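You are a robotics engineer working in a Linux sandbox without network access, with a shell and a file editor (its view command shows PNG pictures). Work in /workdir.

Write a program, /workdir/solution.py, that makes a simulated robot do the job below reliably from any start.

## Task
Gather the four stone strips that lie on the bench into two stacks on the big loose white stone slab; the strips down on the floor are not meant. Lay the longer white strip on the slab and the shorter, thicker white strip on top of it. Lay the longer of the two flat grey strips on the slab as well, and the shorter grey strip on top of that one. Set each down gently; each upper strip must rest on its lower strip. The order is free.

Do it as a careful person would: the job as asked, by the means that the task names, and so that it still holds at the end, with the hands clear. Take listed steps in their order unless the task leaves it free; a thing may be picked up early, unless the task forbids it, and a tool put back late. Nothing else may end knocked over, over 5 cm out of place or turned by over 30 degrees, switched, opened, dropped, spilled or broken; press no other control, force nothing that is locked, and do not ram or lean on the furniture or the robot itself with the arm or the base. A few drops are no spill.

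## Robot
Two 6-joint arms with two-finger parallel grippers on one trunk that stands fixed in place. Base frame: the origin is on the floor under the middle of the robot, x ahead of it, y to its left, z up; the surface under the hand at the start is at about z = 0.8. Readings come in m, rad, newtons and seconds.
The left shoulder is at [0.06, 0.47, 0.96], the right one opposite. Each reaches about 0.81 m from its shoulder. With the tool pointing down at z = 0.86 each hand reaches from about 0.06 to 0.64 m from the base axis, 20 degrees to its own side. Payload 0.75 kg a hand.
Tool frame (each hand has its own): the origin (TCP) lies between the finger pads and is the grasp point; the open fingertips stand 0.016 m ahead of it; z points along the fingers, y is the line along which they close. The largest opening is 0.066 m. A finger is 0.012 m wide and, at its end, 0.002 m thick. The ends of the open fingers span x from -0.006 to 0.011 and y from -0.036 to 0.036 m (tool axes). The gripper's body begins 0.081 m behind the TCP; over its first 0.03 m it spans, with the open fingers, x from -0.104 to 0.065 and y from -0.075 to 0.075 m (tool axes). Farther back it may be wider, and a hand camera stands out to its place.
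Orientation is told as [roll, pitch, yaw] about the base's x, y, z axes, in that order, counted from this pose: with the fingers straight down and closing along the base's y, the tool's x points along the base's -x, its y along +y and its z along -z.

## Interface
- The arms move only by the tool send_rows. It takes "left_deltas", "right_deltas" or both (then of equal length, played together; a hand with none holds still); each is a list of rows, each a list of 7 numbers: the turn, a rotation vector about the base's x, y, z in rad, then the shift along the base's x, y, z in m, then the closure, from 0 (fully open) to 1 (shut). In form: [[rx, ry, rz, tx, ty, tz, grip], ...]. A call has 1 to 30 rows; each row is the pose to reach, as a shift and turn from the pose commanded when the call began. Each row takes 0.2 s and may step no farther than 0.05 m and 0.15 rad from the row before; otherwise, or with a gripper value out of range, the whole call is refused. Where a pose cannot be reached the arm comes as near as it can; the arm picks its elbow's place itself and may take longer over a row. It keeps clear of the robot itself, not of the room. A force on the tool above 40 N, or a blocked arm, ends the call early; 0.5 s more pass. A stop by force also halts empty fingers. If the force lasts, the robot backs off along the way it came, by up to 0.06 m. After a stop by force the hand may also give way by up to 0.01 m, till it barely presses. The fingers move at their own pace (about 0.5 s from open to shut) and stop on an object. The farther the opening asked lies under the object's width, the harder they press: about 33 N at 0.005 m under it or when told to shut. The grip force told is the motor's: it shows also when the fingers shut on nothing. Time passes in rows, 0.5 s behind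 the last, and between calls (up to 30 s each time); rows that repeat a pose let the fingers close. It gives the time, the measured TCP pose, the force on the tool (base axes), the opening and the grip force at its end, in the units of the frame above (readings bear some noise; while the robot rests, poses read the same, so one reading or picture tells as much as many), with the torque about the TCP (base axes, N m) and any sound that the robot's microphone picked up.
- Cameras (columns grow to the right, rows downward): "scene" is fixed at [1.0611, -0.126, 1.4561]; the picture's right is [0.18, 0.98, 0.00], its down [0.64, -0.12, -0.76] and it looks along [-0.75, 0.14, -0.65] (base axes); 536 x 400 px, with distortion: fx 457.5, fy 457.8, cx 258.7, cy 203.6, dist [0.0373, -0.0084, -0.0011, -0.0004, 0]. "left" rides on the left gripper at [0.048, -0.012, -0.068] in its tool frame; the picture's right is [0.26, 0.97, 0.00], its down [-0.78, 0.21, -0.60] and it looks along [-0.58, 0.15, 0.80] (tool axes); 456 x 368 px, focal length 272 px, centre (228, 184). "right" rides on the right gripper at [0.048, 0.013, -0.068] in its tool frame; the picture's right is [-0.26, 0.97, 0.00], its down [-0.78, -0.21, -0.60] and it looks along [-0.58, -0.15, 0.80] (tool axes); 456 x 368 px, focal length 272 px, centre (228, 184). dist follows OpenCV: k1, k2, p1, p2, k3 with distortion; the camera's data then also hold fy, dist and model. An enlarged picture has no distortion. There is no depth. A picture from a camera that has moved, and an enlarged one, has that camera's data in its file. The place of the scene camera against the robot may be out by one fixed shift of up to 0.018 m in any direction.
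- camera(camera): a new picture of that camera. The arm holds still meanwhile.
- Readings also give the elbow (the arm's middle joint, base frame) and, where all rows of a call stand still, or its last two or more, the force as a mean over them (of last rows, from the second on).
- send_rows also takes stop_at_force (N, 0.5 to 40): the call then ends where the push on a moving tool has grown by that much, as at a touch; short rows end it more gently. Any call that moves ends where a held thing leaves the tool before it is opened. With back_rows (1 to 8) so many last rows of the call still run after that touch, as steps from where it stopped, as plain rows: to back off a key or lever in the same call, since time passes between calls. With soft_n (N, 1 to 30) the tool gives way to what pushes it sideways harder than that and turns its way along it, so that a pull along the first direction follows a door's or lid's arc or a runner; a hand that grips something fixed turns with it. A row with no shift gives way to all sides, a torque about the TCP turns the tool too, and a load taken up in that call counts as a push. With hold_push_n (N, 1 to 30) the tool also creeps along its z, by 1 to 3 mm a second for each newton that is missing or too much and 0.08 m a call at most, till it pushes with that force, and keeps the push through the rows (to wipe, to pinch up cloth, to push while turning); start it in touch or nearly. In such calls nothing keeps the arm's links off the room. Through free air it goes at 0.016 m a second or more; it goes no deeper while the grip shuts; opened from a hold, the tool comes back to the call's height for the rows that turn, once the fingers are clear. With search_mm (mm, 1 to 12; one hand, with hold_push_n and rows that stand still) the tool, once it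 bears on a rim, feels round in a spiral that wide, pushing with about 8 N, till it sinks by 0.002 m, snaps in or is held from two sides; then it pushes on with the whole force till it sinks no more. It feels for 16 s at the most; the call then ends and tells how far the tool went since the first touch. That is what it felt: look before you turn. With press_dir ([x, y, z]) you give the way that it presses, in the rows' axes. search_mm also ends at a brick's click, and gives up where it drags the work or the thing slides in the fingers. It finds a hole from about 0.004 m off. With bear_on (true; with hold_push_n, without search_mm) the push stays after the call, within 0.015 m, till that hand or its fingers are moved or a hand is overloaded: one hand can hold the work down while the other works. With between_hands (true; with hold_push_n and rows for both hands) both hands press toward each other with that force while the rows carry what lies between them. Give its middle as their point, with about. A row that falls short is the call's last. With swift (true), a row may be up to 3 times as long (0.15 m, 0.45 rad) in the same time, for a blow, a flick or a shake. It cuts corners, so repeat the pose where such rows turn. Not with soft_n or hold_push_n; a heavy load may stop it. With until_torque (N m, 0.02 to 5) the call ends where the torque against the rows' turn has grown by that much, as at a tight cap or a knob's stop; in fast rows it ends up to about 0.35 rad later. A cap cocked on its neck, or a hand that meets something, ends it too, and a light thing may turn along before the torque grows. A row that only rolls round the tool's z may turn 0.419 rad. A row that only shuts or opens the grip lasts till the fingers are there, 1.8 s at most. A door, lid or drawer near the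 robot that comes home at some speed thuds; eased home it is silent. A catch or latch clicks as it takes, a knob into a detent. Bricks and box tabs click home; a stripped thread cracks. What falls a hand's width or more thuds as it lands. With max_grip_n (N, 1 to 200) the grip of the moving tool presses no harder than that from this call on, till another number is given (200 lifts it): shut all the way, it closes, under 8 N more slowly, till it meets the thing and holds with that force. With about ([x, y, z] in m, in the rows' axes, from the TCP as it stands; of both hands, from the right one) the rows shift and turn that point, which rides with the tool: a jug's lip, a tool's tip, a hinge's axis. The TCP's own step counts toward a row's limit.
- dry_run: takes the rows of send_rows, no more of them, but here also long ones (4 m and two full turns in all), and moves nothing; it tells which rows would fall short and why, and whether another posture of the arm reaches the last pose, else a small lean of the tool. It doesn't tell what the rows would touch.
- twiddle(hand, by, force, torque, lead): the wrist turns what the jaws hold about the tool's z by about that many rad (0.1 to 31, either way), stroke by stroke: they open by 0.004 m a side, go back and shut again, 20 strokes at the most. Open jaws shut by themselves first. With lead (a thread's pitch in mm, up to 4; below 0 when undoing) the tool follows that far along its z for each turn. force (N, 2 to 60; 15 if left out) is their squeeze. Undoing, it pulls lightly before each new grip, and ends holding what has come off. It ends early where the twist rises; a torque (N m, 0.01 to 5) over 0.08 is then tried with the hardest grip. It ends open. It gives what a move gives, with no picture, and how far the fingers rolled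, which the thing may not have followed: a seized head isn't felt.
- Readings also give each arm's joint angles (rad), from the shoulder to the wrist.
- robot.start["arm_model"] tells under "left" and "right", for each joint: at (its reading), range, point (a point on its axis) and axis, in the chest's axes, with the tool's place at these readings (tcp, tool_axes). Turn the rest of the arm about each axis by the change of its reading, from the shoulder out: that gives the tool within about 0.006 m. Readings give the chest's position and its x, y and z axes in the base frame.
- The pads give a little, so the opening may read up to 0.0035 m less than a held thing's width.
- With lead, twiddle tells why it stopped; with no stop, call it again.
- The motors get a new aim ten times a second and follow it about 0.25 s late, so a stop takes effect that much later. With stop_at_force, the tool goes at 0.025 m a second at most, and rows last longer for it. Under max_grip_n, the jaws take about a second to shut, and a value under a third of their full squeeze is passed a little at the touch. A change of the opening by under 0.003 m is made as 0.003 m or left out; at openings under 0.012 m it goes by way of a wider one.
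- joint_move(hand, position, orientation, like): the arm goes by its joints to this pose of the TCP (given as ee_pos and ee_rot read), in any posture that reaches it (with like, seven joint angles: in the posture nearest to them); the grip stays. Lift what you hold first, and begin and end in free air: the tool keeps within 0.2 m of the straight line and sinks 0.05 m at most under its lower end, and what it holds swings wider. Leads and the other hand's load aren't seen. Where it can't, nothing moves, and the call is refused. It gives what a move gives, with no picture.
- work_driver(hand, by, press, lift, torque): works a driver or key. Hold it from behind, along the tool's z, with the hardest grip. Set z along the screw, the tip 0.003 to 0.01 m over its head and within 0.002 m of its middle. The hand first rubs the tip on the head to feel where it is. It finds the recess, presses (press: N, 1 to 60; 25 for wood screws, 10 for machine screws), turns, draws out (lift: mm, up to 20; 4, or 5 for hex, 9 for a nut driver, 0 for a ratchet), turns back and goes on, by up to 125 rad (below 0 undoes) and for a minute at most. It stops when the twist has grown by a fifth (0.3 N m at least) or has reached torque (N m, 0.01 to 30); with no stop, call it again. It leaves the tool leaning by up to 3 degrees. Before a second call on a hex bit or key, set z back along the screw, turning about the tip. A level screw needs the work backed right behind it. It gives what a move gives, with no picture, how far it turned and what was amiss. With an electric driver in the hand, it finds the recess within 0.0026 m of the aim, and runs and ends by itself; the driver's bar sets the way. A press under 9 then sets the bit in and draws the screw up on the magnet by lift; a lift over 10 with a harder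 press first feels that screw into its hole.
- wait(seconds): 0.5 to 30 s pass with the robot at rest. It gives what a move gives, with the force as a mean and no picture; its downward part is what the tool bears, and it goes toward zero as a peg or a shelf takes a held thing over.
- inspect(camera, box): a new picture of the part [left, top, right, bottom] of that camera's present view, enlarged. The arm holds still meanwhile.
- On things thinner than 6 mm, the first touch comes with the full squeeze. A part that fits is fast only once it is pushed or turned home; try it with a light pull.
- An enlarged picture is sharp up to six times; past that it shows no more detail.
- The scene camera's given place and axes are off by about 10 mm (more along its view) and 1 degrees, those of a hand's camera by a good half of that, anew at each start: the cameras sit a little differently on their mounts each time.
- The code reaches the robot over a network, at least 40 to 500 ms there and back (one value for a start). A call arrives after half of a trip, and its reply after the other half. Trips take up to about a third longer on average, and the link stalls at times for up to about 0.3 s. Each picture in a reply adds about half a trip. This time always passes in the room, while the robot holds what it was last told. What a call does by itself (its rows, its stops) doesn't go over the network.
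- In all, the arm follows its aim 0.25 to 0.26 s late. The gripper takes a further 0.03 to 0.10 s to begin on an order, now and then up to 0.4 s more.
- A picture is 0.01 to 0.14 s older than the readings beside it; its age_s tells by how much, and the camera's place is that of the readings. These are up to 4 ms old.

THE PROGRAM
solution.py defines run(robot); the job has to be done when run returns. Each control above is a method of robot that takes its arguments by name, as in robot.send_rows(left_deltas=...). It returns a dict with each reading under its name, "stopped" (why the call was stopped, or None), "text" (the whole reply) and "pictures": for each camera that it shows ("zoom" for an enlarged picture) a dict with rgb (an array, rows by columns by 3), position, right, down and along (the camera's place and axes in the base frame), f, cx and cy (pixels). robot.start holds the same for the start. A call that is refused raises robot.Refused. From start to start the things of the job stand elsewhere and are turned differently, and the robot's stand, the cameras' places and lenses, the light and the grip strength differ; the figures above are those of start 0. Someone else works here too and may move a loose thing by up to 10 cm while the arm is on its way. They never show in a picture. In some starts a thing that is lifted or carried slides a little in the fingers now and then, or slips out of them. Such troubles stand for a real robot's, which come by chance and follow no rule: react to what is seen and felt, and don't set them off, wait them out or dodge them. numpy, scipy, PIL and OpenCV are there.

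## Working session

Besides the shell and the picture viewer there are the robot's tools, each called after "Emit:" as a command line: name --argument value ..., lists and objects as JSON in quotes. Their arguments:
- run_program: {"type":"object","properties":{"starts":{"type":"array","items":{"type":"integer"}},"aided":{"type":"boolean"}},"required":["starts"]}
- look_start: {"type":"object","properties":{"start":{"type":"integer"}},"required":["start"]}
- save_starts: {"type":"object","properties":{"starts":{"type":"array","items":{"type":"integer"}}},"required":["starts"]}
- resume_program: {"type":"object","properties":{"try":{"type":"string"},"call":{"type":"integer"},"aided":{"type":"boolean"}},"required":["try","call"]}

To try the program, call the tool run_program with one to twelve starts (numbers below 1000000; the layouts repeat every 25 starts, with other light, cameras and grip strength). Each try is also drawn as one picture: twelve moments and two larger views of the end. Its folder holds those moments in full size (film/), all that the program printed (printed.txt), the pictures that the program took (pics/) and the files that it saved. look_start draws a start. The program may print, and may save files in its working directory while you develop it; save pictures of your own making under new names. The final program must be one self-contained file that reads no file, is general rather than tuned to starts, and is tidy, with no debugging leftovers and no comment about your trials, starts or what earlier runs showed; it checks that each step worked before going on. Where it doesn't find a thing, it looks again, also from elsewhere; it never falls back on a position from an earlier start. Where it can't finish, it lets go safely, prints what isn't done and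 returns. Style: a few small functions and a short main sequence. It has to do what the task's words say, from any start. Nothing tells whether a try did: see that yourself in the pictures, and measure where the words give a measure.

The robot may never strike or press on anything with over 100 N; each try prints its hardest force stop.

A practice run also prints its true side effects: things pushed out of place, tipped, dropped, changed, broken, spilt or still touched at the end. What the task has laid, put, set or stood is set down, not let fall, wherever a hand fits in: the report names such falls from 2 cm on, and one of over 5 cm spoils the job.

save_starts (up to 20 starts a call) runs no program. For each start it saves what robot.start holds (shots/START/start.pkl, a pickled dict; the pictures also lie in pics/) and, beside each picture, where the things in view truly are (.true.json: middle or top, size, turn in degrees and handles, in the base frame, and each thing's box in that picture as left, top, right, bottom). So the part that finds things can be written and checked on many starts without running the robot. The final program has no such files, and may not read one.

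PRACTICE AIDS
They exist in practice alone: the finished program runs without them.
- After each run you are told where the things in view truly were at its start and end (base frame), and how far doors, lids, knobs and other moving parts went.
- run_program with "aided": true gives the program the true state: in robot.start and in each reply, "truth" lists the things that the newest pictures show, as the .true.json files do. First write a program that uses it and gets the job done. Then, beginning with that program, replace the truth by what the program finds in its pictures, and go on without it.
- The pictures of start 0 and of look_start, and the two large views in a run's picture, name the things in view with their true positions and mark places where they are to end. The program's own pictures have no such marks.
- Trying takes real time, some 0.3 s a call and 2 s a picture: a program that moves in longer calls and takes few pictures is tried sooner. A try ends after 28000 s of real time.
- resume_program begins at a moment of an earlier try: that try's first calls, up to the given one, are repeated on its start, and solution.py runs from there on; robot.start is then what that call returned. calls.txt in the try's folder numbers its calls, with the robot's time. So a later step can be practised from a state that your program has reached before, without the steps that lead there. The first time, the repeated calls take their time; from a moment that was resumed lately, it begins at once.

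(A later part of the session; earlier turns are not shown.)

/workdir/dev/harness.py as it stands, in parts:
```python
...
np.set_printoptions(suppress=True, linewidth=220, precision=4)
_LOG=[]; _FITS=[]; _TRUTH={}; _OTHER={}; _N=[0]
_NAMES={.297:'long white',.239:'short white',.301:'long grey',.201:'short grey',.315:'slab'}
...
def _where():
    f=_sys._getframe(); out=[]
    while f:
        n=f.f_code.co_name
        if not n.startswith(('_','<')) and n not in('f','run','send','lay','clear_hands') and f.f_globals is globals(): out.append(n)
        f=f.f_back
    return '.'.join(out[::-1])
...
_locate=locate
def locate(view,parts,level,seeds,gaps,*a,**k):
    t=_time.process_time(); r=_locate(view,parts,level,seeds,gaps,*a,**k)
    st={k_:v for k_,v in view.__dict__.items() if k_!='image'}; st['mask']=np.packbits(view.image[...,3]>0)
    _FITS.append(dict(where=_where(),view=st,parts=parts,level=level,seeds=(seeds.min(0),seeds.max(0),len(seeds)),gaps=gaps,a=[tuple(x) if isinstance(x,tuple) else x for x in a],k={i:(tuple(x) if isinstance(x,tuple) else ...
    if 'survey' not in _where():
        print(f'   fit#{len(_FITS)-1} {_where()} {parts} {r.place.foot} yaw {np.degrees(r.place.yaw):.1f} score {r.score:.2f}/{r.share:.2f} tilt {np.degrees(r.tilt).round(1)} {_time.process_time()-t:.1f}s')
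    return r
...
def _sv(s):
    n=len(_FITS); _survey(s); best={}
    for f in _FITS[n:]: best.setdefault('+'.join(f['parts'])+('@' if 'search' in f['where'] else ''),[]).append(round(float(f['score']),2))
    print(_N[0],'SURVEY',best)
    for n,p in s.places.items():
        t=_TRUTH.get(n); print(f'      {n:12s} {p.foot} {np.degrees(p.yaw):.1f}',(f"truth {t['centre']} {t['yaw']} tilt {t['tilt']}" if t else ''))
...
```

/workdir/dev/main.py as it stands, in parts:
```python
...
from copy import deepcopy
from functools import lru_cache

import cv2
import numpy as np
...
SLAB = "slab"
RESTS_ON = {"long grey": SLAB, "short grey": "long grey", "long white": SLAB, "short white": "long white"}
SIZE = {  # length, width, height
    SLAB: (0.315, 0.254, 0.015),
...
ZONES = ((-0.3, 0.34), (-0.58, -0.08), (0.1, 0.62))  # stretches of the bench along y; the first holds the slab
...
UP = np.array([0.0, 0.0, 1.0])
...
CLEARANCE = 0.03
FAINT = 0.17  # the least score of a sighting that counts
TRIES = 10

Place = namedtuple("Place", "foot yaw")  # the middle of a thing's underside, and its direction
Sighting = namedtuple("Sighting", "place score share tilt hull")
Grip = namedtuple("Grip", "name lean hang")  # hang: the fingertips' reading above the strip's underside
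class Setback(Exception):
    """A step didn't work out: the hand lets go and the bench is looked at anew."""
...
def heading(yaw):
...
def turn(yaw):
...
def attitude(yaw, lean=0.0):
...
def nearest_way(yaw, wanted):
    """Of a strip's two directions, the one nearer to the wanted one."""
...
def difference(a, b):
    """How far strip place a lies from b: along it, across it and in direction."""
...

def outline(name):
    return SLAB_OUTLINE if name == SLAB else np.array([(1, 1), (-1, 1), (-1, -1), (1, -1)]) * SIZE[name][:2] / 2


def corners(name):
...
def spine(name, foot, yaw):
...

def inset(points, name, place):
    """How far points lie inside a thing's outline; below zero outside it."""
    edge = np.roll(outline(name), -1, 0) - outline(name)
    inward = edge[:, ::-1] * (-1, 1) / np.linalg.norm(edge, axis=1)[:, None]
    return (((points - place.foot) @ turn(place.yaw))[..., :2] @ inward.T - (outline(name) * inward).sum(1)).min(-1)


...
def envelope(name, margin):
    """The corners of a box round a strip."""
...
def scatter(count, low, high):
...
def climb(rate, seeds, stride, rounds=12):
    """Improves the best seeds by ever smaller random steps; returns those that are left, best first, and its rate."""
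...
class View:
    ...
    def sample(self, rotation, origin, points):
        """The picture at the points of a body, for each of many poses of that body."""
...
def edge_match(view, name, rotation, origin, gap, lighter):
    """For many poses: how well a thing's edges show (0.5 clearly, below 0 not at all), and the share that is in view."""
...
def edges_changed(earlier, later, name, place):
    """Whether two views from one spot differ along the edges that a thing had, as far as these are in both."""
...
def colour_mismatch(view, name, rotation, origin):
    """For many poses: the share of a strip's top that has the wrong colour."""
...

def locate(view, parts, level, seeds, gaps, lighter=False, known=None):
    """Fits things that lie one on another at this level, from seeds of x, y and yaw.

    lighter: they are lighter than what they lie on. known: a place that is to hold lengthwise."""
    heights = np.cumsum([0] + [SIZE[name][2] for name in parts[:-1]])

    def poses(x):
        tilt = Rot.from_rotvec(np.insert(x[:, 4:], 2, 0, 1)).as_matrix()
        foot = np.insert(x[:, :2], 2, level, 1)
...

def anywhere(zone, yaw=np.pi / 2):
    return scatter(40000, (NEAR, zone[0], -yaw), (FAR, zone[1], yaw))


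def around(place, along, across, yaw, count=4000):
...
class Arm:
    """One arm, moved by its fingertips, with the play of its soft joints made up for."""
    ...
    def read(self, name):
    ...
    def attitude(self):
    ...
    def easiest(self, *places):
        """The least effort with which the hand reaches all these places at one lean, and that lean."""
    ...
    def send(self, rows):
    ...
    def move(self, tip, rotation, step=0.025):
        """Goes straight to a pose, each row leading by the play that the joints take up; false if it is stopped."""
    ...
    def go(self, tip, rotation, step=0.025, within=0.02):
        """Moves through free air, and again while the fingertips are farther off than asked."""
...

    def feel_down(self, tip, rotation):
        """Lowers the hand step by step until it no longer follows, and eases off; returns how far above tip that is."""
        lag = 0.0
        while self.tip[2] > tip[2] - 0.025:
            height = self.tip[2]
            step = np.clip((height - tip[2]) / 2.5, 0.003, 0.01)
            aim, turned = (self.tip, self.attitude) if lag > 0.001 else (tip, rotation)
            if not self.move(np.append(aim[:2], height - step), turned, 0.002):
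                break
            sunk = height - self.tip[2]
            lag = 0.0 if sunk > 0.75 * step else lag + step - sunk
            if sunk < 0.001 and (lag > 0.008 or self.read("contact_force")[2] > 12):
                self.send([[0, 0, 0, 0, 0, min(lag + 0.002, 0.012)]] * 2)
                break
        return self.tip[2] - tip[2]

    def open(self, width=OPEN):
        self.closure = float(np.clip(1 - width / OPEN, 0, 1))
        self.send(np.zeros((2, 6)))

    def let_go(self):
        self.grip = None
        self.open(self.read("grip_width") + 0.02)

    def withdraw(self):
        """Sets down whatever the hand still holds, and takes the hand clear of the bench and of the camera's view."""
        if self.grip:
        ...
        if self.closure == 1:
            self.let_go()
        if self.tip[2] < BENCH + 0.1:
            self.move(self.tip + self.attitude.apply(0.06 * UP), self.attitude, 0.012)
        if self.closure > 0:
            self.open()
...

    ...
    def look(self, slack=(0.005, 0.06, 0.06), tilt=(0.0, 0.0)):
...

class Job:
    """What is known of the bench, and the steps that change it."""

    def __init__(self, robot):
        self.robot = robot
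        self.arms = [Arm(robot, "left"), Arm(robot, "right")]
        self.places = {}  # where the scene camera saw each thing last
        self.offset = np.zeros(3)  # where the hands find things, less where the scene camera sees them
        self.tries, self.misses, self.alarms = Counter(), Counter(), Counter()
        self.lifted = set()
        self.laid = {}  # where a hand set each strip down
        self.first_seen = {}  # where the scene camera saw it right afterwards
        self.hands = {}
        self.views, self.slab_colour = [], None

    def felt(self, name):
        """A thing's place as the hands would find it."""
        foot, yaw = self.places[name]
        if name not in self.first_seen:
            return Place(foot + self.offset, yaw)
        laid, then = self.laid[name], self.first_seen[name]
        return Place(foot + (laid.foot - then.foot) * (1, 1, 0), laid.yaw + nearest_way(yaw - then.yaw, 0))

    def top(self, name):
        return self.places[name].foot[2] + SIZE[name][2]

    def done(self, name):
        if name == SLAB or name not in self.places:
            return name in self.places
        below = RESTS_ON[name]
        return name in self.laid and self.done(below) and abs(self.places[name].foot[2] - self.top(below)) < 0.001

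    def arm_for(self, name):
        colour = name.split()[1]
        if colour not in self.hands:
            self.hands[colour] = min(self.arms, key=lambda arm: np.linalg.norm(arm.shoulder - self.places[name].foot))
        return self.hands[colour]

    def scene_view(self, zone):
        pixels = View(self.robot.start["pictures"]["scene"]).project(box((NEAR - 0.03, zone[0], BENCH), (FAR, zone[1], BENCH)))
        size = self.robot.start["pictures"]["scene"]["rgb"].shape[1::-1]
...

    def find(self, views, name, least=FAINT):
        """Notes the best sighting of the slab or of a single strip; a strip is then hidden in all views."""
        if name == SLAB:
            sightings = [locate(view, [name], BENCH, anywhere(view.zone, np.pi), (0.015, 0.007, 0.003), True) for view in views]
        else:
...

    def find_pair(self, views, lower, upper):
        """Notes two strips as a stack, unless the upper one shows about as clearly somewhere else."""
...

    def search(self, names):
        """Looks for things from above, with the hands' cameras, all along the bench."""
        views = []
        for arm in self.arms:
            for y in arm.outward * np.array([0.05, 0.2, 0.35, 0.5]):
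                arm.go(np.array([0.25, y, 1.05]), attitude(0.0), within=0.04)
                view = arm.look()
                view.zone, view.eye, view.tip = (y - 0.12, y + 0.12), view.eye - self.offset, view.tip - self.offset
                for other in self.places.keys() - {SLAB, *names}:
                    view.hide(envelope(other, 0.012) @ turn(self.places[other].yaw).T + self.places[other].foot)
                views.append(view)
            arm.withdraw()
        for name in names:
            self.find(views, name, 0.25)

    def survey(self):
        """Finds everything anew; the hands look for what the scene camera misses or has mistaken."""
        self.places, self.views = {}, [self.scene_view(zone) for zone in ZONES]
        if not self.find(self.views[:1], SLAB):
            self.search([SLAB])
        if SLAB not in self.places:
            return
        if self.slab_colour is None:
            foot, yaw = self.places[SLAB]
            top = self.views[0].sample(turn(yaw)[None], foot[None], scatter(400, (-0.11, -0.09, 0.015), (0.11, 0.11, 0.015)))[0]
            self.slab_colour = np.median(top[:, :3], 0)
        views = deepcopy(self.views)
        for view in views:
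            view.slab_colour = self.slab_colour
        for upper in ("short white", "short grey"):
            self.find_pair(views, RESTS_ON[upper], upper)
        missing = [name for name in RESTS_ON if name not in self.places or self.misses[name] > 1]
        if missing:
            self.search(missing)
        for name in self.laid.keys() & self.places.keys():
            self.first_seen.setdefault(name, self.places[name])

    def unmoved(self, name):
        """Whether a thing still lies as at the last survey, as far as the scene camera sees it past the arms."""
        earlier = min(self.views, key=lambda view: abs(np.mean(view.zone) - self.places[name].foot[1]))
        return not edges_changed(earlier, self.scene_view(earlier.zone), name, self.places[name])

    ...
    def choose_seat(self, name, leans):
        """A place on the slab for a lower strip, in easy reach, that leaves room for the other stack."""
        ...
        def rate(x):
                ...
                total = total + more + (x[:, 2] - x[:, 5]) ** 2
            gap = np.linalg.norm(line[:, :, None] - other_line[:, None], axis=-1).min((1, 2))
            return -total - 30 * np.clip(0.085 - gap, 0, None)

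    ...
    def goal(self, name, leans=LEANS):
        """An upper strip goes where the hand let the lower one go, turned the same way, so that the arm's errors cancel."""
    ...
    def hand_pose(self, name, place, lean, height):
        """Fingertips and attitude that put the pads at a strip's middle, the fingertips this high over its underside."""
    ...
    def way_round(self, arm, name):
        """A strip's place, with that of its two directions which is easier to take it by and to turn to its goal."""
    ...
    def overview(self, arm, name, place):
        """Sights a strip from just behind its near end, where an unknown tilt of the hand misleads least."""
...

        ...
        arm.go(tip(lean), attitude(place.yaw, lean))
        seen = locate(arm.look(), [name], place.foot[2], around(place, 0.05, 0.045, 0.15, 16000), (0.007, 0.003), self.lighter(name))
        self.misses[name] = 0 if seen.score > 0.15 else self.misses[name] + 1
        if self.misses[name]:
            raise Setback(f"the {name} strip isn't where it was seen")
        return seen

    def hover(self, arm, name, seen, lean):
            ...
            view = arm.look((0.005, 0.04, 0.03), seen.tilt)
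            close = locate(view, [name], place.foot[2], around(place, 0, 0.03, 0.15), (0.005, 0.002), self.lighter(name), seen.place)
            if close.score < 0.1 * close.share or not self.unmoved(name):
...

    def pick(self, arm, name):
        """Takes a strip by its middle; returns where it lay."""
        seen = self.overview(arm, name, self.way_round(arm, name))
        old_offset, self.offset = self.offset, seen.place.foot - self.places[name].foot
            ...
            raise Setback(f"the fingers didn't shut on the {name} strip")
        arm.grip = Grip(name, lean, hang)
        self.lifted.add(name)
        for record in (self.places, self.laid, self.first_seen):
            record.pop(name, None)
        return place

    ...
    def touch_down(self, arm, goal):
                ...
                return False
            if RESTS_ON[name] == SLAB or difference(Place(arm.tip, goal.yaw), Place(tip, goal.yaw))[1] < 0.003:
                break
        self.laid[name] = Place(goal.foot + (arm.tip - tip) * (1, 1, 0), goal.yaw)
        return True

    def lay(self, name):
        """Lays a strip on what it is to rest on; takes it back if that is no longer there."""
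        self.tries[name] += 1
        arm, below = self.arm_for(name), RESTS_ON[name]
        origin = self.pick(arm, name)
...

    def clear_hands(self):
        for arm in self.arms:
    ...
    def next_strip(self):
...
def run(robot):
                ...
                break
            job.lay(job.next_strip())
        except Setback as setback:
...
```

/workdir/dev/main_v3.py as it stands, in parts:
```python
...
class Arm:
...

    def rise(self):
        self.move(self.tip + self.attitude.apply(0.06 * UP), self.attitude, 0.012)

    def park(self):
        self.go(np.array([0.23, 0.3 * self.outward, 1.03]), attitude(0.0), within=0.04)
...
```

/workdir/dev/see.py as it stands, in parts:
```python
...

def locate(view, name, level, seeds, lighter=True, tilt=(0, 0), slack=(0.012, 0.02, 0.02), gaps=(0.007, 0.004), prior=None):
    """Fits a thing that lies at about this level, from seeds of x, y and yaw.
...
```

View /workdir/runs/008_start7/film.png

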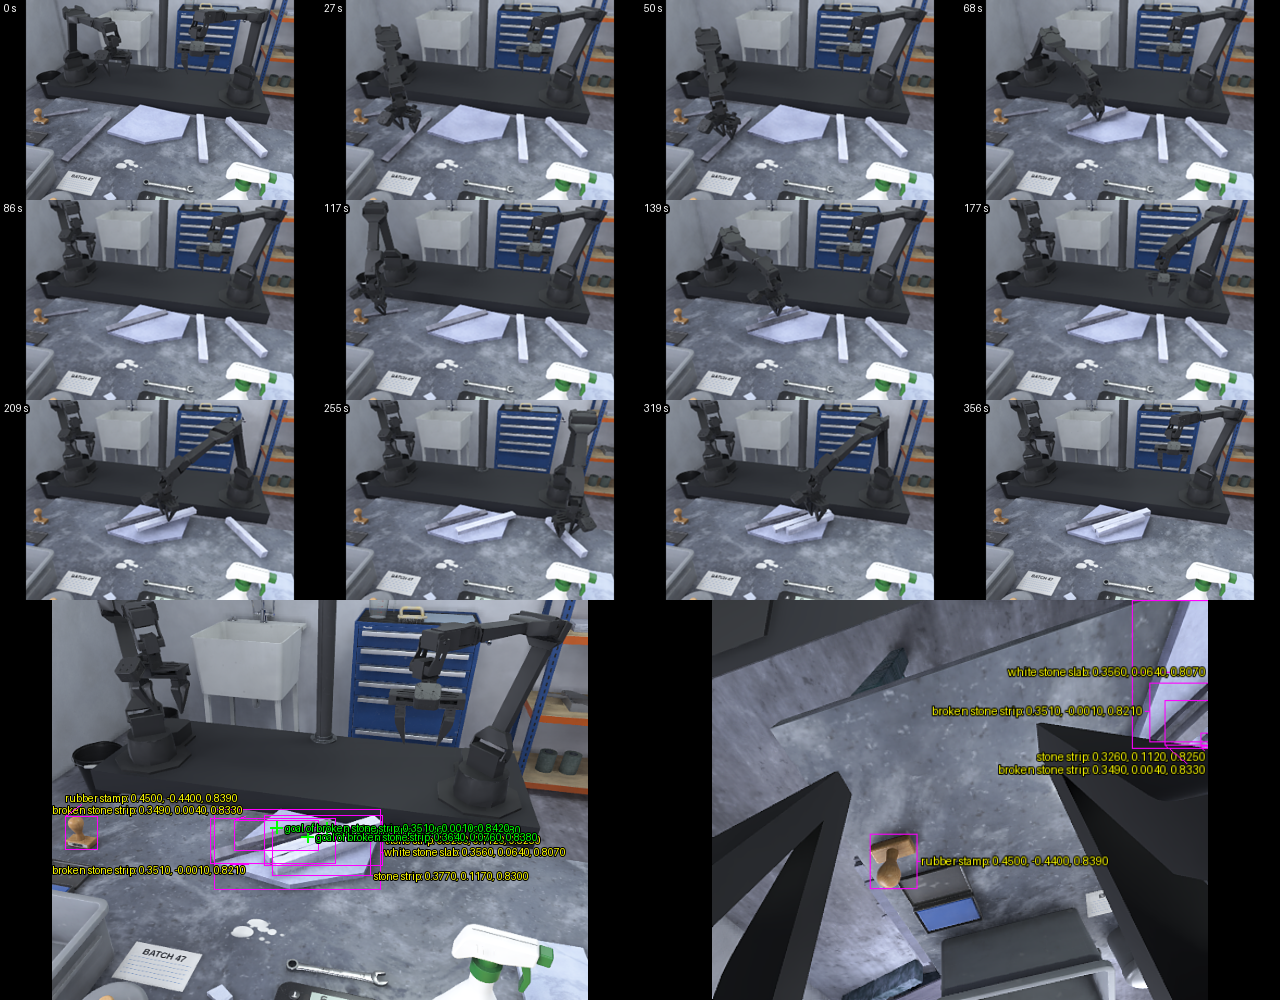

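```bash
cd /workdir && for s in 1 10 13 19; do echo "== $s"; grep -E "Setback|SURVEY|Not done|overview.locate" runs/008_start$s/printed.txt | cut -c1-230; done; cd dev; python an8.py 008_start7 008_start1 008_start5 008_start10 008_start13 008_start19; grep -n "!" <(python an9.py 008_start7 008_start1 008_start10 008_start13 008_start19); grep -nE "stopped|force" ../runs/008_start7/printed.txt | cut -c1-250
```

```text
== 1
9 SURVEY {'slab': [0.48], 'long white': [0.49, 0.12, 0.49], 'short white': [0.22, 0.12, 0.4], 'long grey': [0.31, 0.35, 0.06], 'short grey': [0.13, 0.31, 0.08]}
   fit#13 pick.overview.locate ['long grey'] [ 0.4743 -0.2372  0.8   ] yaw -7.1 score 0.50/1.00 tilt [0.8 1.1] 0.2s
46 SURVEY {'slab': [0.44], 'long white': [0.49, 0.11, 0.49], 'short white': [0.22, 0.12, 0.4], 'long grey': [0.38, 0.12, 0.08], 'short grey': [0.15, 0.31, 0.09]}
   fit#28 pick.overview.locate ['short grey'] [ 0.3452 -0.3872  0.8   ] yaw 13.9 score 0.47/1.00 tilt [ 0.2 -0.5] 0.2s
90 SURVEY {'slab': [0.44], 'long white': [0.49, 0.11, 0.49], 'short white': [0.22, 0.12, 0.4], 'long grey+short grey': [0.27], 'long grey': [0.29, 0.12, 0.06], 'short grey': [0.17, 0.12, 0.08]}
   fit#45 pick.overview.locate ['long white'] [0.4016 0.2572 0.8   ] yaw 1.2 score 0.50/1.00 tilt [-0.2  1.8] 0.2s
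131 SURVEY {'slab': [0.43], 'long white': [0.37, 0.11, 0.21], 'short white': [0.16, 0.12, 0.46], 'long grey+short grey': [0.28], 'long grey': [0.29, 0.12, 0.1], 'short grey': [0.16, 0.12, 0.1]}
   fit#62 pick.overview.locate ['short white'] [0.2934 0.3912 0.8   ] yaw -75.2 score 0.37/1.00 tilt [1.6 1.5] 0.2s
179 SURVEY {'slab': [0.42], 'long white+short white': [0.33], 'long white': [0.34, 0.11, 0.11], 'short white': [0.18, 0.12, 0.1], 'long grey+short grey': [0.24], 'long grey': [0.25, 0.13, 0.1], 'short grey': [0.13, 0.12, 0.13]}
== 10
9 SURVEY {'slab': [0.49], 'long white': [0.5, 0.08, 0.5], 'short white': [0.44, 0.11, 0.49], 'long grey': [0.34, 0.37, 0.1], 'short grey': [0.31, 0.34, 0.09]}
   fit#13 pick.overview.locate ['long grey'] [ 0.5297 -0.2061  0.8   ] yaw 9.9 score 0.42/1.00 tilt [ 0.6 -0.2] 0.2s
51 SURVEY {'slab': [0.47], 'long white': [0.5, 0.09, 0.5], 'short white': [0.1, 0.11, 0.48], 'long grey': [0.42, 0.25, 0.1], 'short grey': [0.3, 0.33, 0.09]}
   fit#29 pick.overview.locate ['short grey'] [ 0.4344 -0.2965  0.8   ] yaw -13.7 score 0.47/1.00 tilt [0.8 0.8] 0.1s
92 SURVEY {'slab': [0.47], 'long white': [0.5, 0.09, 0.5], 'short white': [0.44, 0.11, 0.49], 'long grey+short grey': [0.34], 'long grey': [0.38, 0.23, 0.1], 'short grey': [0.09, 0.1, 0.08]}
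   fit#46 pick.overview.locate ['long white'] [0.5049 0.233  0.8   ] yaw -2.4 score 0.52/1.00 tilt [0. 0.] 0.2s
Setback: the long white strip slipped out of the fingers.
117 SURVEY {'slab': [0.47], 'long white': [0.5, 0.09, 0.5], 'short white': [0.1, 0.07, 0.49], 'long grey+short grey': [0.34], 'long grey': [0.38, 0.23, 0.1], 'short grey': [0.09, 0.1, 0.1]}
   fit#62 pick.overview.locate ['long white'] [0.4986 0.2286 0.8   ] yaw -3.2 score 0.51/1.00 tilt [ 0.7 -0.1] 0.2s
155 SURVEY {'slab': [0.44], 'long white': [0.38, 0.09, 0.27], 'short white': [0.1, 0.11, 0.48], 'long grey+short grey': [0.35], 'long grey': [0.38, 0.22, 0.09], 'short grey': [0.12, 0.09, 0.12]}
   fit#78 pick.overview.locate ['short white'] [0.4038 0.351  0.8   ] yaw -18.5 score 0.53/1.00 tilt [-0.   0.1] 0.2s
199 SURVEY {'slab': [0.42], 'long white+short white': [0.27], 'long white': [0.27, 0.09, 0.18], 'short white': [0.1, 0.11, 0.14], 'long grey+short grey': [0.34], 'long grey': [0.38, 0.21, 0.07], 'short grey': [0.11, 0.1, 0.08]}
== 13
9 SURVEY {'slab': [0.5], 'long white': [0.42, 0.11, 0.51], 'short white': [0.13, 0.11, 0.52], 'long grey': [0.35, 0.38, 0.09], 'short grey': [0.3, 0.33, 0.15]}
   fit#13 pick.overview.locate ['long grey'] [ 0.4385 -0.1895  0.8   ] yaw 14.6 score 0.41/1.00 tilt [-0.2 -1.1] 0.2s
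53 SURVEY {'slab': [0.45], 'long white': [0.42, 0.11, 0.51], 'short white': [0.17, 0.09, 0.52], 'long grey': [0.41, 0.06, 0.1], 'short grey': [0.3, 0.33, 0.15]}
   fit#29 pick.overview.locate ['short grey'] [ 0.3294 -0.2992  0.8   ] yaw 20.9 score 0.43/1.00 tilt [-0.4  0.4] 0.2s
Setback: the short grey strip has been moved.
66 SURVEY {'slab': [0.45], 'long white': [0.42, 0.11, 0.51], 'short white': [0.17, 0.09, 0.52], 'long grey': [0.41, 0.05, 0.09], 'short grey': [0.08, 0.2, 0.15]}
   fit#44 pick.overview.locate ['short grey'] [ 0.3772 -0.3712  0.8   ] yaw 25.3 score 0.42/1.00 tilt [-1.4  1.7] 0.2s
113 SURVEY {'slab': [0.45], 'long white': [0.42, 0.11, 0.51], 'short white': [0.13, 0.1, 0.52], 'long grey+short grey': [0.32], 'long grey': [0.37, 0.06, 0.1], 'short grey': [0.09, 0.04, 0.15]}
   fit#61 pick.overview.locate ['long white'] [0.3602 0.3307 0.8   ] yaw -3.6 score 0.53/1.00 tilt [ 0.4 -0.8] 0.2s
155 SURVEY {'slab': [0.42], 'long white': [0.39, 0.11, 0.37], 'short white': [0.14, 0.08, 0.51], 'long grey+short grey': [0.32], 'long grey': [0.37, 0.06, 0.12], 'short grey': [0.13, 0.05, 0.12]}
   fit#78 pick.overview.locate ['short white'] [0.4149 0.4459 0.8   ] yaw 13.6 score 0.50/1.00 tilt [ 1.1 -0.6] 0.2s
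198 SURVEY {'slab': [0.42], 'long white+short white': [0.24], 'long white': [0.33, 0.1, 0.32], 'short white': [0.13, 0.09, 0.15], 'long grey+short grey': [0.33], 'long grey': [0.36, 0.05, 0.13], 'short grey': [0.14, 0.05, 0.14]}
== 19
9 SURVEY {'slab': [0.47], 'long white': [0.48, 0.1, 0.49], 'short white': [0.41, 0.13, 0.41], 'long grey': [0.43, 0.44, 0.1], 'short grey': [0.15, 0.41, 0.15]}
   fit#13 pick.overview.locate ['long grey'] [ 0.4745 -0.2609  0.8   ] yaw 1.6 score 0.45/1.00 tilt [ 1.3 -1.8] 0.2s
47 SURVEY {'slab': [0.45], 'long white': [0.48, 0.1, 0.49], 'short white': [0.25, 0.13, 0.41], 'long grey': [0.26, 0.26, 0.1], 'short grey': [0.16, 0.4, 0.15]}
   fit#28 pick.overview.locate ['short grey'] [ 0.3972 -0.3846  0.8   ] yaw -63.3 score 0.23/1.00 tilt [-3.7  0.9] 0.2s
89 SURVEY {'slab': [0.44], 'long white': [0.48, 0.1, 0.49], 'short white': [0.4, 0.11, 0.4], 'long grey+short grey': [0.33], 'long grey': [0.34, 0.33, 0.1], 'short grey': [0.14, 0.12, 0.15]}
   fit#44 pick.overview.locate ['long white'] [0.4854 0.1864 0.8   ] yaw -7.8 score 0.51/1.00 tilt [ 0.4 -0.4] 0.2s
131 SURVEY {'slab': [0.42], 'long white': [0.45, 0.1, 0.23], 'short white': [0.42, 0.13, 0.41], 'long grey+short grey': [0.33], 'long grey': [0.33, 0.35, 0.08], 'short grey': [0.13, 0.12, 0.12]}
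   fit#61 pick.overview.locate ['short white'] [0.3371 0.3539 0.8   ] yaw -95.5 score 0.53/1.00 tilt [0.1 0.4] 0.2s
Setback: the short white strip slipped out of the fingers.
161 SURVEY {'slab': [0.41], 'long white+short white': [0.3], 'long white': [0.45, 0.11, 0.21], 'short white': [0.4, 0.13, 0.4], 'long grey+short grey': [0.33], 'long grey': [0.34, 0.33, 0.07], 'short grey': [0.13, 0.12, 0.12]}
   fit#79 pick.overview.locate ['short white'] [0.337  0.3526 0.8   ] yaw -95.6 score 0.53/1.00 tilt [0.1 0.1] 0.2s
208 SURVEY {'slab': [0.42], 'long white+short white': [0.37], 'long white': [0.35, 0.1, 0.36], 'short white': [0.09, 0.13, 0.1], 'long grey+short grey': [0.33], 'long grey': [0.32, 0.34, 0.04], 'short grey': [0.1, 0.12, 0.07]}
008_start7 long grey n 6 first [-8.1  2.1 -2.9  1.  -7.1  0.8] last [ -9.8   0.2  -2.9   4.  -46.1  -0.5] max tilt 4.0 grip 19.7
008_start7 short grey n 10 first [-12.7   2.5  -4.9   1.  -52.1   0.1] last [-14.3   0.6  -3.7   1.  -46.3  -0.1] max tilt 2.0 grip 20.2
008_start7 long white n 5 first [-0.  -0.8 -1.6  1.   7.6  0.4] last [  0.7  -1.3  -1.6   2.  -49.4   1. ] max tilt 2.0 grip 20.4
008_start7 short white n 7 first [-3.4  1.3 -2.1  2.  34.1  0.5] last [ -3.6  -0.   -2.3   2.  -31.7   1.2] max tilt 2.0 grip 19.9
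008_start7 short white n 2 first [ 24.5  -1.   -1.9   3.  -46.1   1.2] last [ 24.9  -1.5  -1.3   3.  -45.7   0.7] max tilt 3.0 grip 20.3
008_start1 long grey n 7 first [ 1.  -1.  -0.   1.  -7.   0.7] last [ 1.8 -1.8 -0.5  1.   2.5  0.7] max tilt 1.0 grip 29.2
008_start1 short grey n 9 first [-7.1 -1.9  0.5  1.  13.5  0.1] last [-4.9 -2.  -0.6  3.   2.6  0.4] max tilt 3.0 grip 29.2
008_start1 long white n 5 first [-2.6 -1.5 -1.   1.   1.   1.1] last [-3.9 -3.3 -1.1  0.   2.1  0.2] max tilt 1.0 grip 28.4
008_start1 short white n 10 first [-13.    0.2  -2.2   0.  -74.8   0. ] last [-13.7  -3.1  -1.3   4.    2.3  -0.3] max tilt 5.0 grip 29.0
008_start5 long grey n 5 first [-3.4 -1.6  3.1  2.  -2.1  1.4] last [-4.9 -2.2  2.8  0.  39.2  0. ] max tilt 2.0 grip 32.9
008_start5 short grey n 8 first [ -3.5  -0.6   2.6   2.  -24.6   0.7] last [-3.6 -1.6  2.9  1.  39.1  0.4] max tilt 2.0 grip 33.7
008_start5 long white n 7 first [-4.6 -3.2  0.6  1.  -2.6  0.9] last [-9.2 -4.6  1.4  1.  32.6 -0.6] max tilt 1.0 grip 33.0
008_start5 short white n 11 first [-0.1 -0.4  1.   1.  17.   0.4] last [-4.3 -4.6  1.1  1.  32.9  0.1] max tilt 1.0 grip 33.0
008_start10 long grey n 6 first [-2.1 -2.8 -0.5  1.  10.5 -4. ] last [-2.  -4.9 -1.5  1.  28.5 -4.9] max tilt 2.0 grip 33.1
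008_start10 short grey n 7 first [ -5.   -1.1  -0.2   1.  -14.8  -9.7] last [-6.6 -4.1 -0.5  2.  28.5 -9.6] max tilt 2.0 grip 33.1
008_start10 long white n 7 first [-2.8 -0.5 -1.   1.  -4.   1.3] last [-3.4 -1.4 -0.   0.  28.  -0.3] max tilt 1.0 grip 33.3
008_start10 short white n 9 first [ -4.   -0.3  -0.3   1.  -18.7  -4.5] last [-5.3 -1.2 -0.4  1.  28.4 -4.6] max tilt 1.0 grip 32.6
008_start13 long grey n 6 first [ -6.6   1.4  -1.    1.   15.  -14.1] last [ -9.7   2.9  -0.4   2.   13.4 -14.7] max tilt 2.0 grip 31.1
008_start13 short grey n 11 first [ -5.5  -2.6  -1.8   1.   26.8 -19.6] last [-10.9   2.   -0.4   4.   13.4 -20.3] max tilt 4.0 grip 31.0
008_start13 long white n 5 first [-6.8  1.1 -1.4  1.  -3.6  0.4] last [-5.8  2.7 -2.2  2.  17.2 -0.1] max tilt 2.0 grip 31.3
008_start13 short white n 8 first [-0.8 -0.  -1.9  1.  12.9  0.4] last [ 0.9  2.1 -2.3  1.  17.3  0.2] max tilt 1.0 grip 31.3
008_start19 long grey n 5 first [-5.8  0.1 -1.7  1.   1.7 -4.2] last [ -6.3  -0.7  -2.    1.  -23.   -5.5] max tilt 1.0 grip 22.1
008_start19 short grey n 10 first [ -2.2  -0.4  -1.8   0.  -65.2 -10.1] last [ -2.2  -1.1  -1.4   1.  -22.6  -9.8] max tilt 1.0 grip 22.4
008_start19 long white n 5 first [-3.8 -2.   3.8  1.  -7.8 -3.2] last [ -4.2  -3.1   4.    1.  -28.   -4.8] max tilt 1.0 grip 21.8
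008_start19 short white n 9 first [ -8.4   0.2   3.8   0.  -95.8  -9.8] last [ -9.3  -2.9   3.2   2.  -28.2  -9.8] max tilt 2.0 grip 21.9
7:start7 pick r=0.28  38.8/  7   24.8/  6   10.3/  7    1.3/  6    0.0/ 35    0.3/  6!
174:153 left pick.feel_down               tip [0.3439 0.4763 0.8003] yaw 33.1 err [  2.  -1. -10.] [-0.4  0.3  3.3] F [-0.4  1.9  6. ] w 0.049 stopped in row 4 (left hand): the force on the tool passed its limit at 51 N (the readings are from after t
```

```bash
cd /workdir/dev && cp main.py main_v4.py && python - <<'E'
s=open('main.py').read()
def rep(a,b,n=1):
    global s
    assert s.count(a)==n,(a,s.count(a))
    s=s.replace(a,b)
def between(a,b,new):
    global s
    i=s.index(a); j=s.index(b,i) if b else len(s)
    s=s[:i]+new+s[j:]
rep('''SIZE = {  # length''','''UPPERS = {name for name, below in RESTS_ON.items() if below != SLAB}
SIZE = {  # length''')
rep('''def outline(name):''','''def atop(name, place):
    return Place(place.foot + SIZE[name][2] * UP, place.yaw)


def outline(name):''')
rep('''def inset(points''','''def distance(a, b):
    """The least distance between two spines."""
    return np.linalg.norm(a[..., :, None, :] - b[..., None, :, :], axis=-1).min((-2, -1))


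def inset(points''')
# locate: a single thing
between("def locate(","def anywhere(",'''def locate(view, name, level, seeds, gaps, lighter=False, known=None):
    """Fits a thing that lies at this level, from seeds of x, y and yaw.

    lighter: it is lighter than what it lies on. known: a place that is to hold lengthwise."""
    def poses(x):
        tilt = Rot.from_rotvec(np.insert(x[:, 4:], 2, 0, 1)).as_matrix()
        foot = np.insert(x[:, :2], 2, level, 1)
        plane = (foot if view.tip is None else (*view.tip[:2], level)) + x[:, 3:4] * UP - view.eye
        depth = (plane * tilt[..., 2]).sum(1) / ((foot - view.eye) * tilt[..., 2]).sum(1)
        origin = view.eye + (foot - view.eye) * depth[:, None]
        if view.tip is not None:
            foot[:, :2] = (view.tip + np.einsum("nji,nj->ni", tilt, origin - view.tip))[:, :2]
        return tilt @ turn(x[:, 2]), origin, foot

    def rate(x):
        rotation, origin, foot = poses(x)
        doubt = (((x[:, 3:] - (0, *view.tilt)) / view.slack) ** 2).sum(1)
        if known:
            doubt += ((foot - known.foot) @ heading(known.yaw) / 0.005) ** 2
        match, _ = edge_match(view, name, rotation, origin, gap, lighter)
        return match - 0.5 * colour_mismatch(view, name, rotation, origin) - 0.004 * doubt

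    def stride(x, step):
        step = step * (0.012, 0.005, 0.04, *view.slack) * np.sqrt(gap / 0.007)
        step[..., :2] = np.einsum("nij,nkj->nki", turn(x[:, 2])[:, :2, :2], step[..., :2])
        return step

    x = np.c_[seeds, np.tile((0, *view.tilt), (len(seeds), 1))]
    for gap in gaps:
        x, score = climb(rate, x, stride)
    rotation, origin, foot = poses(x[:1])
    _, share = edge_match(view, name, rotation, origin, gap, lighter)
    return Sighting(Place(foot[0], x[0, 2]), score, share[0], x[0, 4:], corners(name) @ rotation[0].T + origin[0])


''')
s=s.replace("locate(view, [name],","locate(view, name,")
between("    def feel_down(","    def open(",'''    def feel_down(self, tip, rotation):
        """Lowers the hand step by step until it no longer follows, and eases off; returns how far above tip that is."""
        lag, friction = 0.0, 0.0
        while self.tip[2] > tip[2] - 0.025:
            height = self.tip[2]
            step = np.clip((height - tip[2]) / 2.5, 0.003, 0.01)
            aim, turned = (self.tip, self.attitude) if lag > 0.001 else (tip, rotation)
            if not self.move(np.append(aim[:2], height - step), turned, 0.002):
                break
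            sunk, push = height - self.tip[2], self.read("contact_force")[2]
            if sunk > 0.75 * step:
                lag, friction = 0.0, min(push, 15)
                continue
            lag += step - sunk
            if push > max(12, friction + 5) or (lag > 0.008 and sunk < 0.001):
                self.send([[0, 0, 0, 0, 0, min(lag + 0.002, 0.012)]] * 2)
                break
        return self.tip[2] - tip[2]

''')
rep('''    def let_go(self):''','''    def rise(self):
        self.move(self.tip + self.attitude.apply(0.06 * UP), self.attitude, 0.012)

    def let_go(self):''')
rep('''            self.move(self.tip + self.attitude.apply(0.06 * UP), self.attitude, 0.012)
        if self.closure > 0:''','''            self.rise()
        if self.closure > 0:''')
between("class Job:","    def arm_for(",'''class Job:
    """What is known of the bench, and the steps that change it."""

    def __init__(self, robot):
        self.robot = robot
        self.arms = [Arm(robot, "left"), Arm(robot, "right")]
        self.hands = {}
        self.views, self.slab_colour = [], None
        self.places = {}  # where the scene camera saw each thing last
        self.offset = np.zeros(3)  # where the hands find things, less where the scene camera sees them
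        self.lifted = set()
        self.laid = {}  # where a hand set each strip down
        self.first_seen = {}  # where the scene camera saw it right afterwards
        self.checked = set()  # the upper strips that were felt to rest on their lower ones
        self.tries, self.misses, self.alarms = Counter(), Counter(), Counter()

    def felt(self, name):
        """A thing's place as the hands would find it."""
        foot, yaw = self.places[name]
        if name not in self.first_seen:
            return Place(foot + self.offset, yaw)
        laid, then = self.laid[name], self.first_seen[name]
        return Place(foot + (laid.foot - then.foot) * (1, 1, 0), laid.yaw + nearest_way(yaw - then.yaw, 0))

    def top(self, name):
        return self.places[name].foot[2] + SIZE[name][2]

    def done(self, name):
        if name == SLAB:
            return SLAB in self.places
        if name in UPPERS:
            return name in self.checked
        return name in self.laid and {name, SLAB} <= self.places.keys() and inset(self.places[name].foot, SLAB, self.places[SLAB]) > 0.03

    def note_laid(self, name, place):
        self.laid[name] = place
        if name in UPPERS:
            self.places[name] = atop(RESTS_ON[name], self.places[RESTS_ON[name]])

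    def forget(self, name):
        for record in (self.places, self.laid, self.first_seen):
            record.pop(name, None)

    def hide(self, views, names):
        for view, name in product(views, names):
            foot, yaw = self.places[name]
            view.hide(envelope(name, 0.008) @ turn(yaw).T + foot)

''')
rep("from functools import lru_cache\n","from functools import lru_cache\nfrom itertools import product\n")
between("    def find_pair(","    def unmoved(",'''    def search(self, names):
        """Looks for things from above, with the hands' cameras, all along the bench."""
        views = []
        for arm in self.arms:
            for y in arm.outward * np.array([0.05, 0.2, 0.35, 0.5]):
                arm.go(np.array([0.25, y, 1.05]), attitude(0.0), within=0.04)
                view = arm.look()
                view.zone, view.eye, view.tip = (y - 0.12, y + 0.12), view.eye - self.offset, view.tip - self.offset
                views.append(view)
            arm.withdraw()
        self.hide(views, self.places.keys() - {SLAB, *names})
        for name in names:
            if self.find(views, name, CLEAR):
                self.misses[name] = 0

    def in_doubt(self, upper):
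        """Whether an upper strip that left the hand may lie on its lower one or just beside it."""
        lower = RESTS_ON[upper]
        if upper not in self.lifted or upper in self.laid or not self.done(lower):
            return False
        return (upper not in self.places or self.misses[upper] > 1
                or distance(spine(upper, *self.places[upper]), spine(lower, *self.places[lower])) < 0.06)

    def look_closer(self, upper):
        """Looks along the lower strip from above; if the upper one isn't beside it, it is taken to be on it."""
        lower, arm = RESTS_ON[upper], self.arm_for(upper)
        view, seen = self.overview(arm, lower, self.felt(lower))
        arm.withdraw()
        if (difference(seen.place, self.laid[lower]) > (0.02, 0.008, 0.1)).any():
            self.laid[lower] = seen.place
        self.first_seen[lower] = self.places[lower]
        self.offset = seen.place.foot - self.places[lower].foot
        view.hide(seen.hull, 0)
        beside = locate(view, upper, self.top(SLAB), around(seen.place, 0.12, 0.12, 1.2, 60000), (0.007, 0.003))
        if beside.score > FAINT:
            self.places[upper] = Place(beside.place.foot - self.offset, beside.place.yaw)
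        else:
            self.note_laid(upper, atop(lower, self.laid[lower]))

    def find_strips(self):
        if self.slab_colour is None:
            foot, yaw = self.places[SLAB]
            top = self.views[0].sample(turn(yaw)[None], foot[None], scatter(400, (-0.11, -0.09, 0.015), (0.11, 0.11, 0.015)))[0]
            self.slab_colour = np.median(top[:, :3], 0)
        views = deepcopy(self.views)
        for view in views:
            view.slab_colour = self.slab_colour
        self.hide(views, self.places.keys() - {SLAB})
        for name in ("long white", "short white", "long grey", "short grey"):
            if name not in self.places:
                self.find(views, name)
        missing = [name for name in RESTS_ON if name not in self.places or self.misses[name] > 1]
        if missing:
            self.search(missing)
        for name in self.laid.keys() & self.places.keys():
            self.first_seen.setdefault(name, self.places[name])
        for upper in filter(self.in_doubt, sorted(UPPERS)):
            self.look_closer(upper)

    def survey(self):
        """Finds everything anew, save the stacks: any change in their looks calls for a new check instead."""
        earlier, self.views = self.views, [self.scene_view(zone) for zone in ZONES]
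        self.places = {name: self.places[name] for upper in UPPERS & self.laid.keys() for name in (upper, RESTS_ON[upper])}
        self.checked -= {name for name in self.checked if edges_changed(earlier[0], self.views[0], name, self.places[name])}
        if not self.find(self.views[:1], SLAB):
            self.search([SLAB])
        if SLAB in self.places:
            self.find_strips()

''')
rep("FAINT = 0.17  # the least score of a sighting that counts\n","FAINT, CLEAR = 0.17, 0.25  # scores of sightings\n")
rep('''            gap = np.linalg.norm(line[:, :, None] - other_line[:, None], axis=-1).min((1, 2))
            return -total - 30 * np.clip(0.085 - gap, 0, None)''','''            return -total - 30 * np.clip(0.085 - distance(line, other_line), 0, None)''')
rep('''        below = RESTS_ON[name]
        if below == SLAB:
            return self.choose_seat(name, leans)
        foot, yaw = self.felt(below)
        return Place(foot + SIZE[below][2] * UP, yaw)
''','''        return atop(RESTS_ON[name], self.felt(RESTS_ON[name])) if name in UPPERS else self.choose_seat(name, leans)
''')
rep('''        seen = locate(arm.look(), [name], place.foot[2],''','''        view = arm.look()
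        seen = locate(view, name, place.foot[2],''')
rep('''isn't where it was seen")
        return seen''','''isn't where it was seen")
        return view, seen''')
rep("        seen = self.overview(arm, name, self.way_round(arm, name))","        _, seen = self.overview(arm, name, self.way_round(arm, name))")
rep("around(place, 0, 0.03, 0.15)","around(place, 0, 0.018, 0.15)")
rep('''        arm.grip = Grip(name, lean, hang)
        self.lifted.add(name)
        for record in (self.places, self.laid, self.first_seen):
            record.pop(name, None)
''','''        arm.grip = Grip(name, lean, max(hang, 0.0))
        self.lifted.add(name)
        self.hide(self.views, [name])
        self.forget(name)
''')
rep("if RESTS_ON[name] == SLAB or difference","if name not in UPPERS or difference")
rep("        self.laid[name] = Place(goal.foot + (arm.tip - tip) * (1, 1, 0), goal.yaw)\n","        self.note_laid(name, Place(goal.foot + (arm.tip - tip) * (1, 1, 0), goal.yaw))\n")
rep("        self.tries[name] += 1\n","")
rep('''    def clear_hands(self):''','''    def check(self, upper):
        """Feels with shut fingers whether an upper strip's top is as high as on its lower one."""
        arm, place = self.arm_for(upper), self.laid[upper]
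        tip, rotation = self.hand_pose(upper, place, arm.easiest(place)[1], SIZE[upper][2])
        arm.go(tip + 0.08 * UP, rotation)
        arm.open(0.0)
        arm.go(tip + CLEARANCE * UP, rotation, within=0.005)
        gap = arm.feel_down(tip, rotation)
        arm.rise()
        if not -0.005 < gap < 0.009:
            self.forget(upper)
            raise Setback(f"the {upper} strip isn't on the {RESTS_ON[upper]} strip")
        self.checked.add(upper)

    def advance(self, name):
        self.tries[name] += 1
        if name in UPPERS and name in self.laid:
            self.check(name)
        else:
            self.lay(name)

    def clear_hands(self):''')
rep("            job.lay(job.next_strip())","            job.advance(job.next_strip())")
rep("TRIES = 10","TRIES = 12")
open('main.py','w').write(s)
h=open('harness.py').read()
h=h.replace("def locate(view,parts,level,seeds,gaps,*a,**k):\n    t=_time.process_time(); r=_locate(view,parts,level,seeds,gaps,*a,**k)","def locate(view,name,level,seeds,gaps,*a,**k):\n    t=_time.process_time(); r=_locate(view,name,level,seeds,gaps,*a,**k); parts=[name]")
h=h.replace("if 'survey' not in _where():","if 'survey' not in _where() or 'closer' in _where():")
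h=h.replace("'send','lay','clear_hands')","'send','lay','clear_hands','advance','find_strips')")
h=h.replace("print(_N[0],'SURVEY',best)","print(_N[0],'SURVEY',best,'checked',s.checked)")
open('harness.py','w').write(h)
E
python -c "import main"; sed -n '/^class Job/,$p' main.py | grep -n "\[name\]," ; cd .. && cat dev/main.py dev/harness.py > solution.py; cat runs/008_start7/calls.txt | sed -n 160,172p | cut -c1-150
```

```text
22:        laid, then = self.laid[name], self.first_seen[name]
38:            self.places[name] = atop(RESTS_ON[name], self.places[RESTS_ON[name]])
192:        return atop(RESTS_ON[name], self.felt(RESTS_ON[name])) if name in UPPERS else self.choose_seat(name, leans)
160 273.8 s send_rows
161 275.7 s send_rows
162 278.3 s send_rows
163 280.0 s send_rows
164 282.4 s send_rows
165 284.0 s send_rows
166 287.2 s send_rows
167 287.4 s inspect
168 287.8 s inspect
169 288.2 s inspect
170 297.2 s send_rows
171 298.4 s wait
172 298.7 s camera
```

```bash
cd /workdir/dev && python - <<'E'
h=open('harness.py').read()
h=h.replace("_LOG=[];","""import builtins as _b
_TXT=open('log.txt','w')
def print(*a,**k):
    _b.print(*a,file=_TXT,flush=True)
    if str(a[0]).startswith(('Setback','Not done')): _b.print(_N[0],*a)
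_LOG=[];""")
open('harness.py','w').write(h)
E
cd .. && cat dev/main.py dev/harness.py > solution.py
```

```text
(no output)
```

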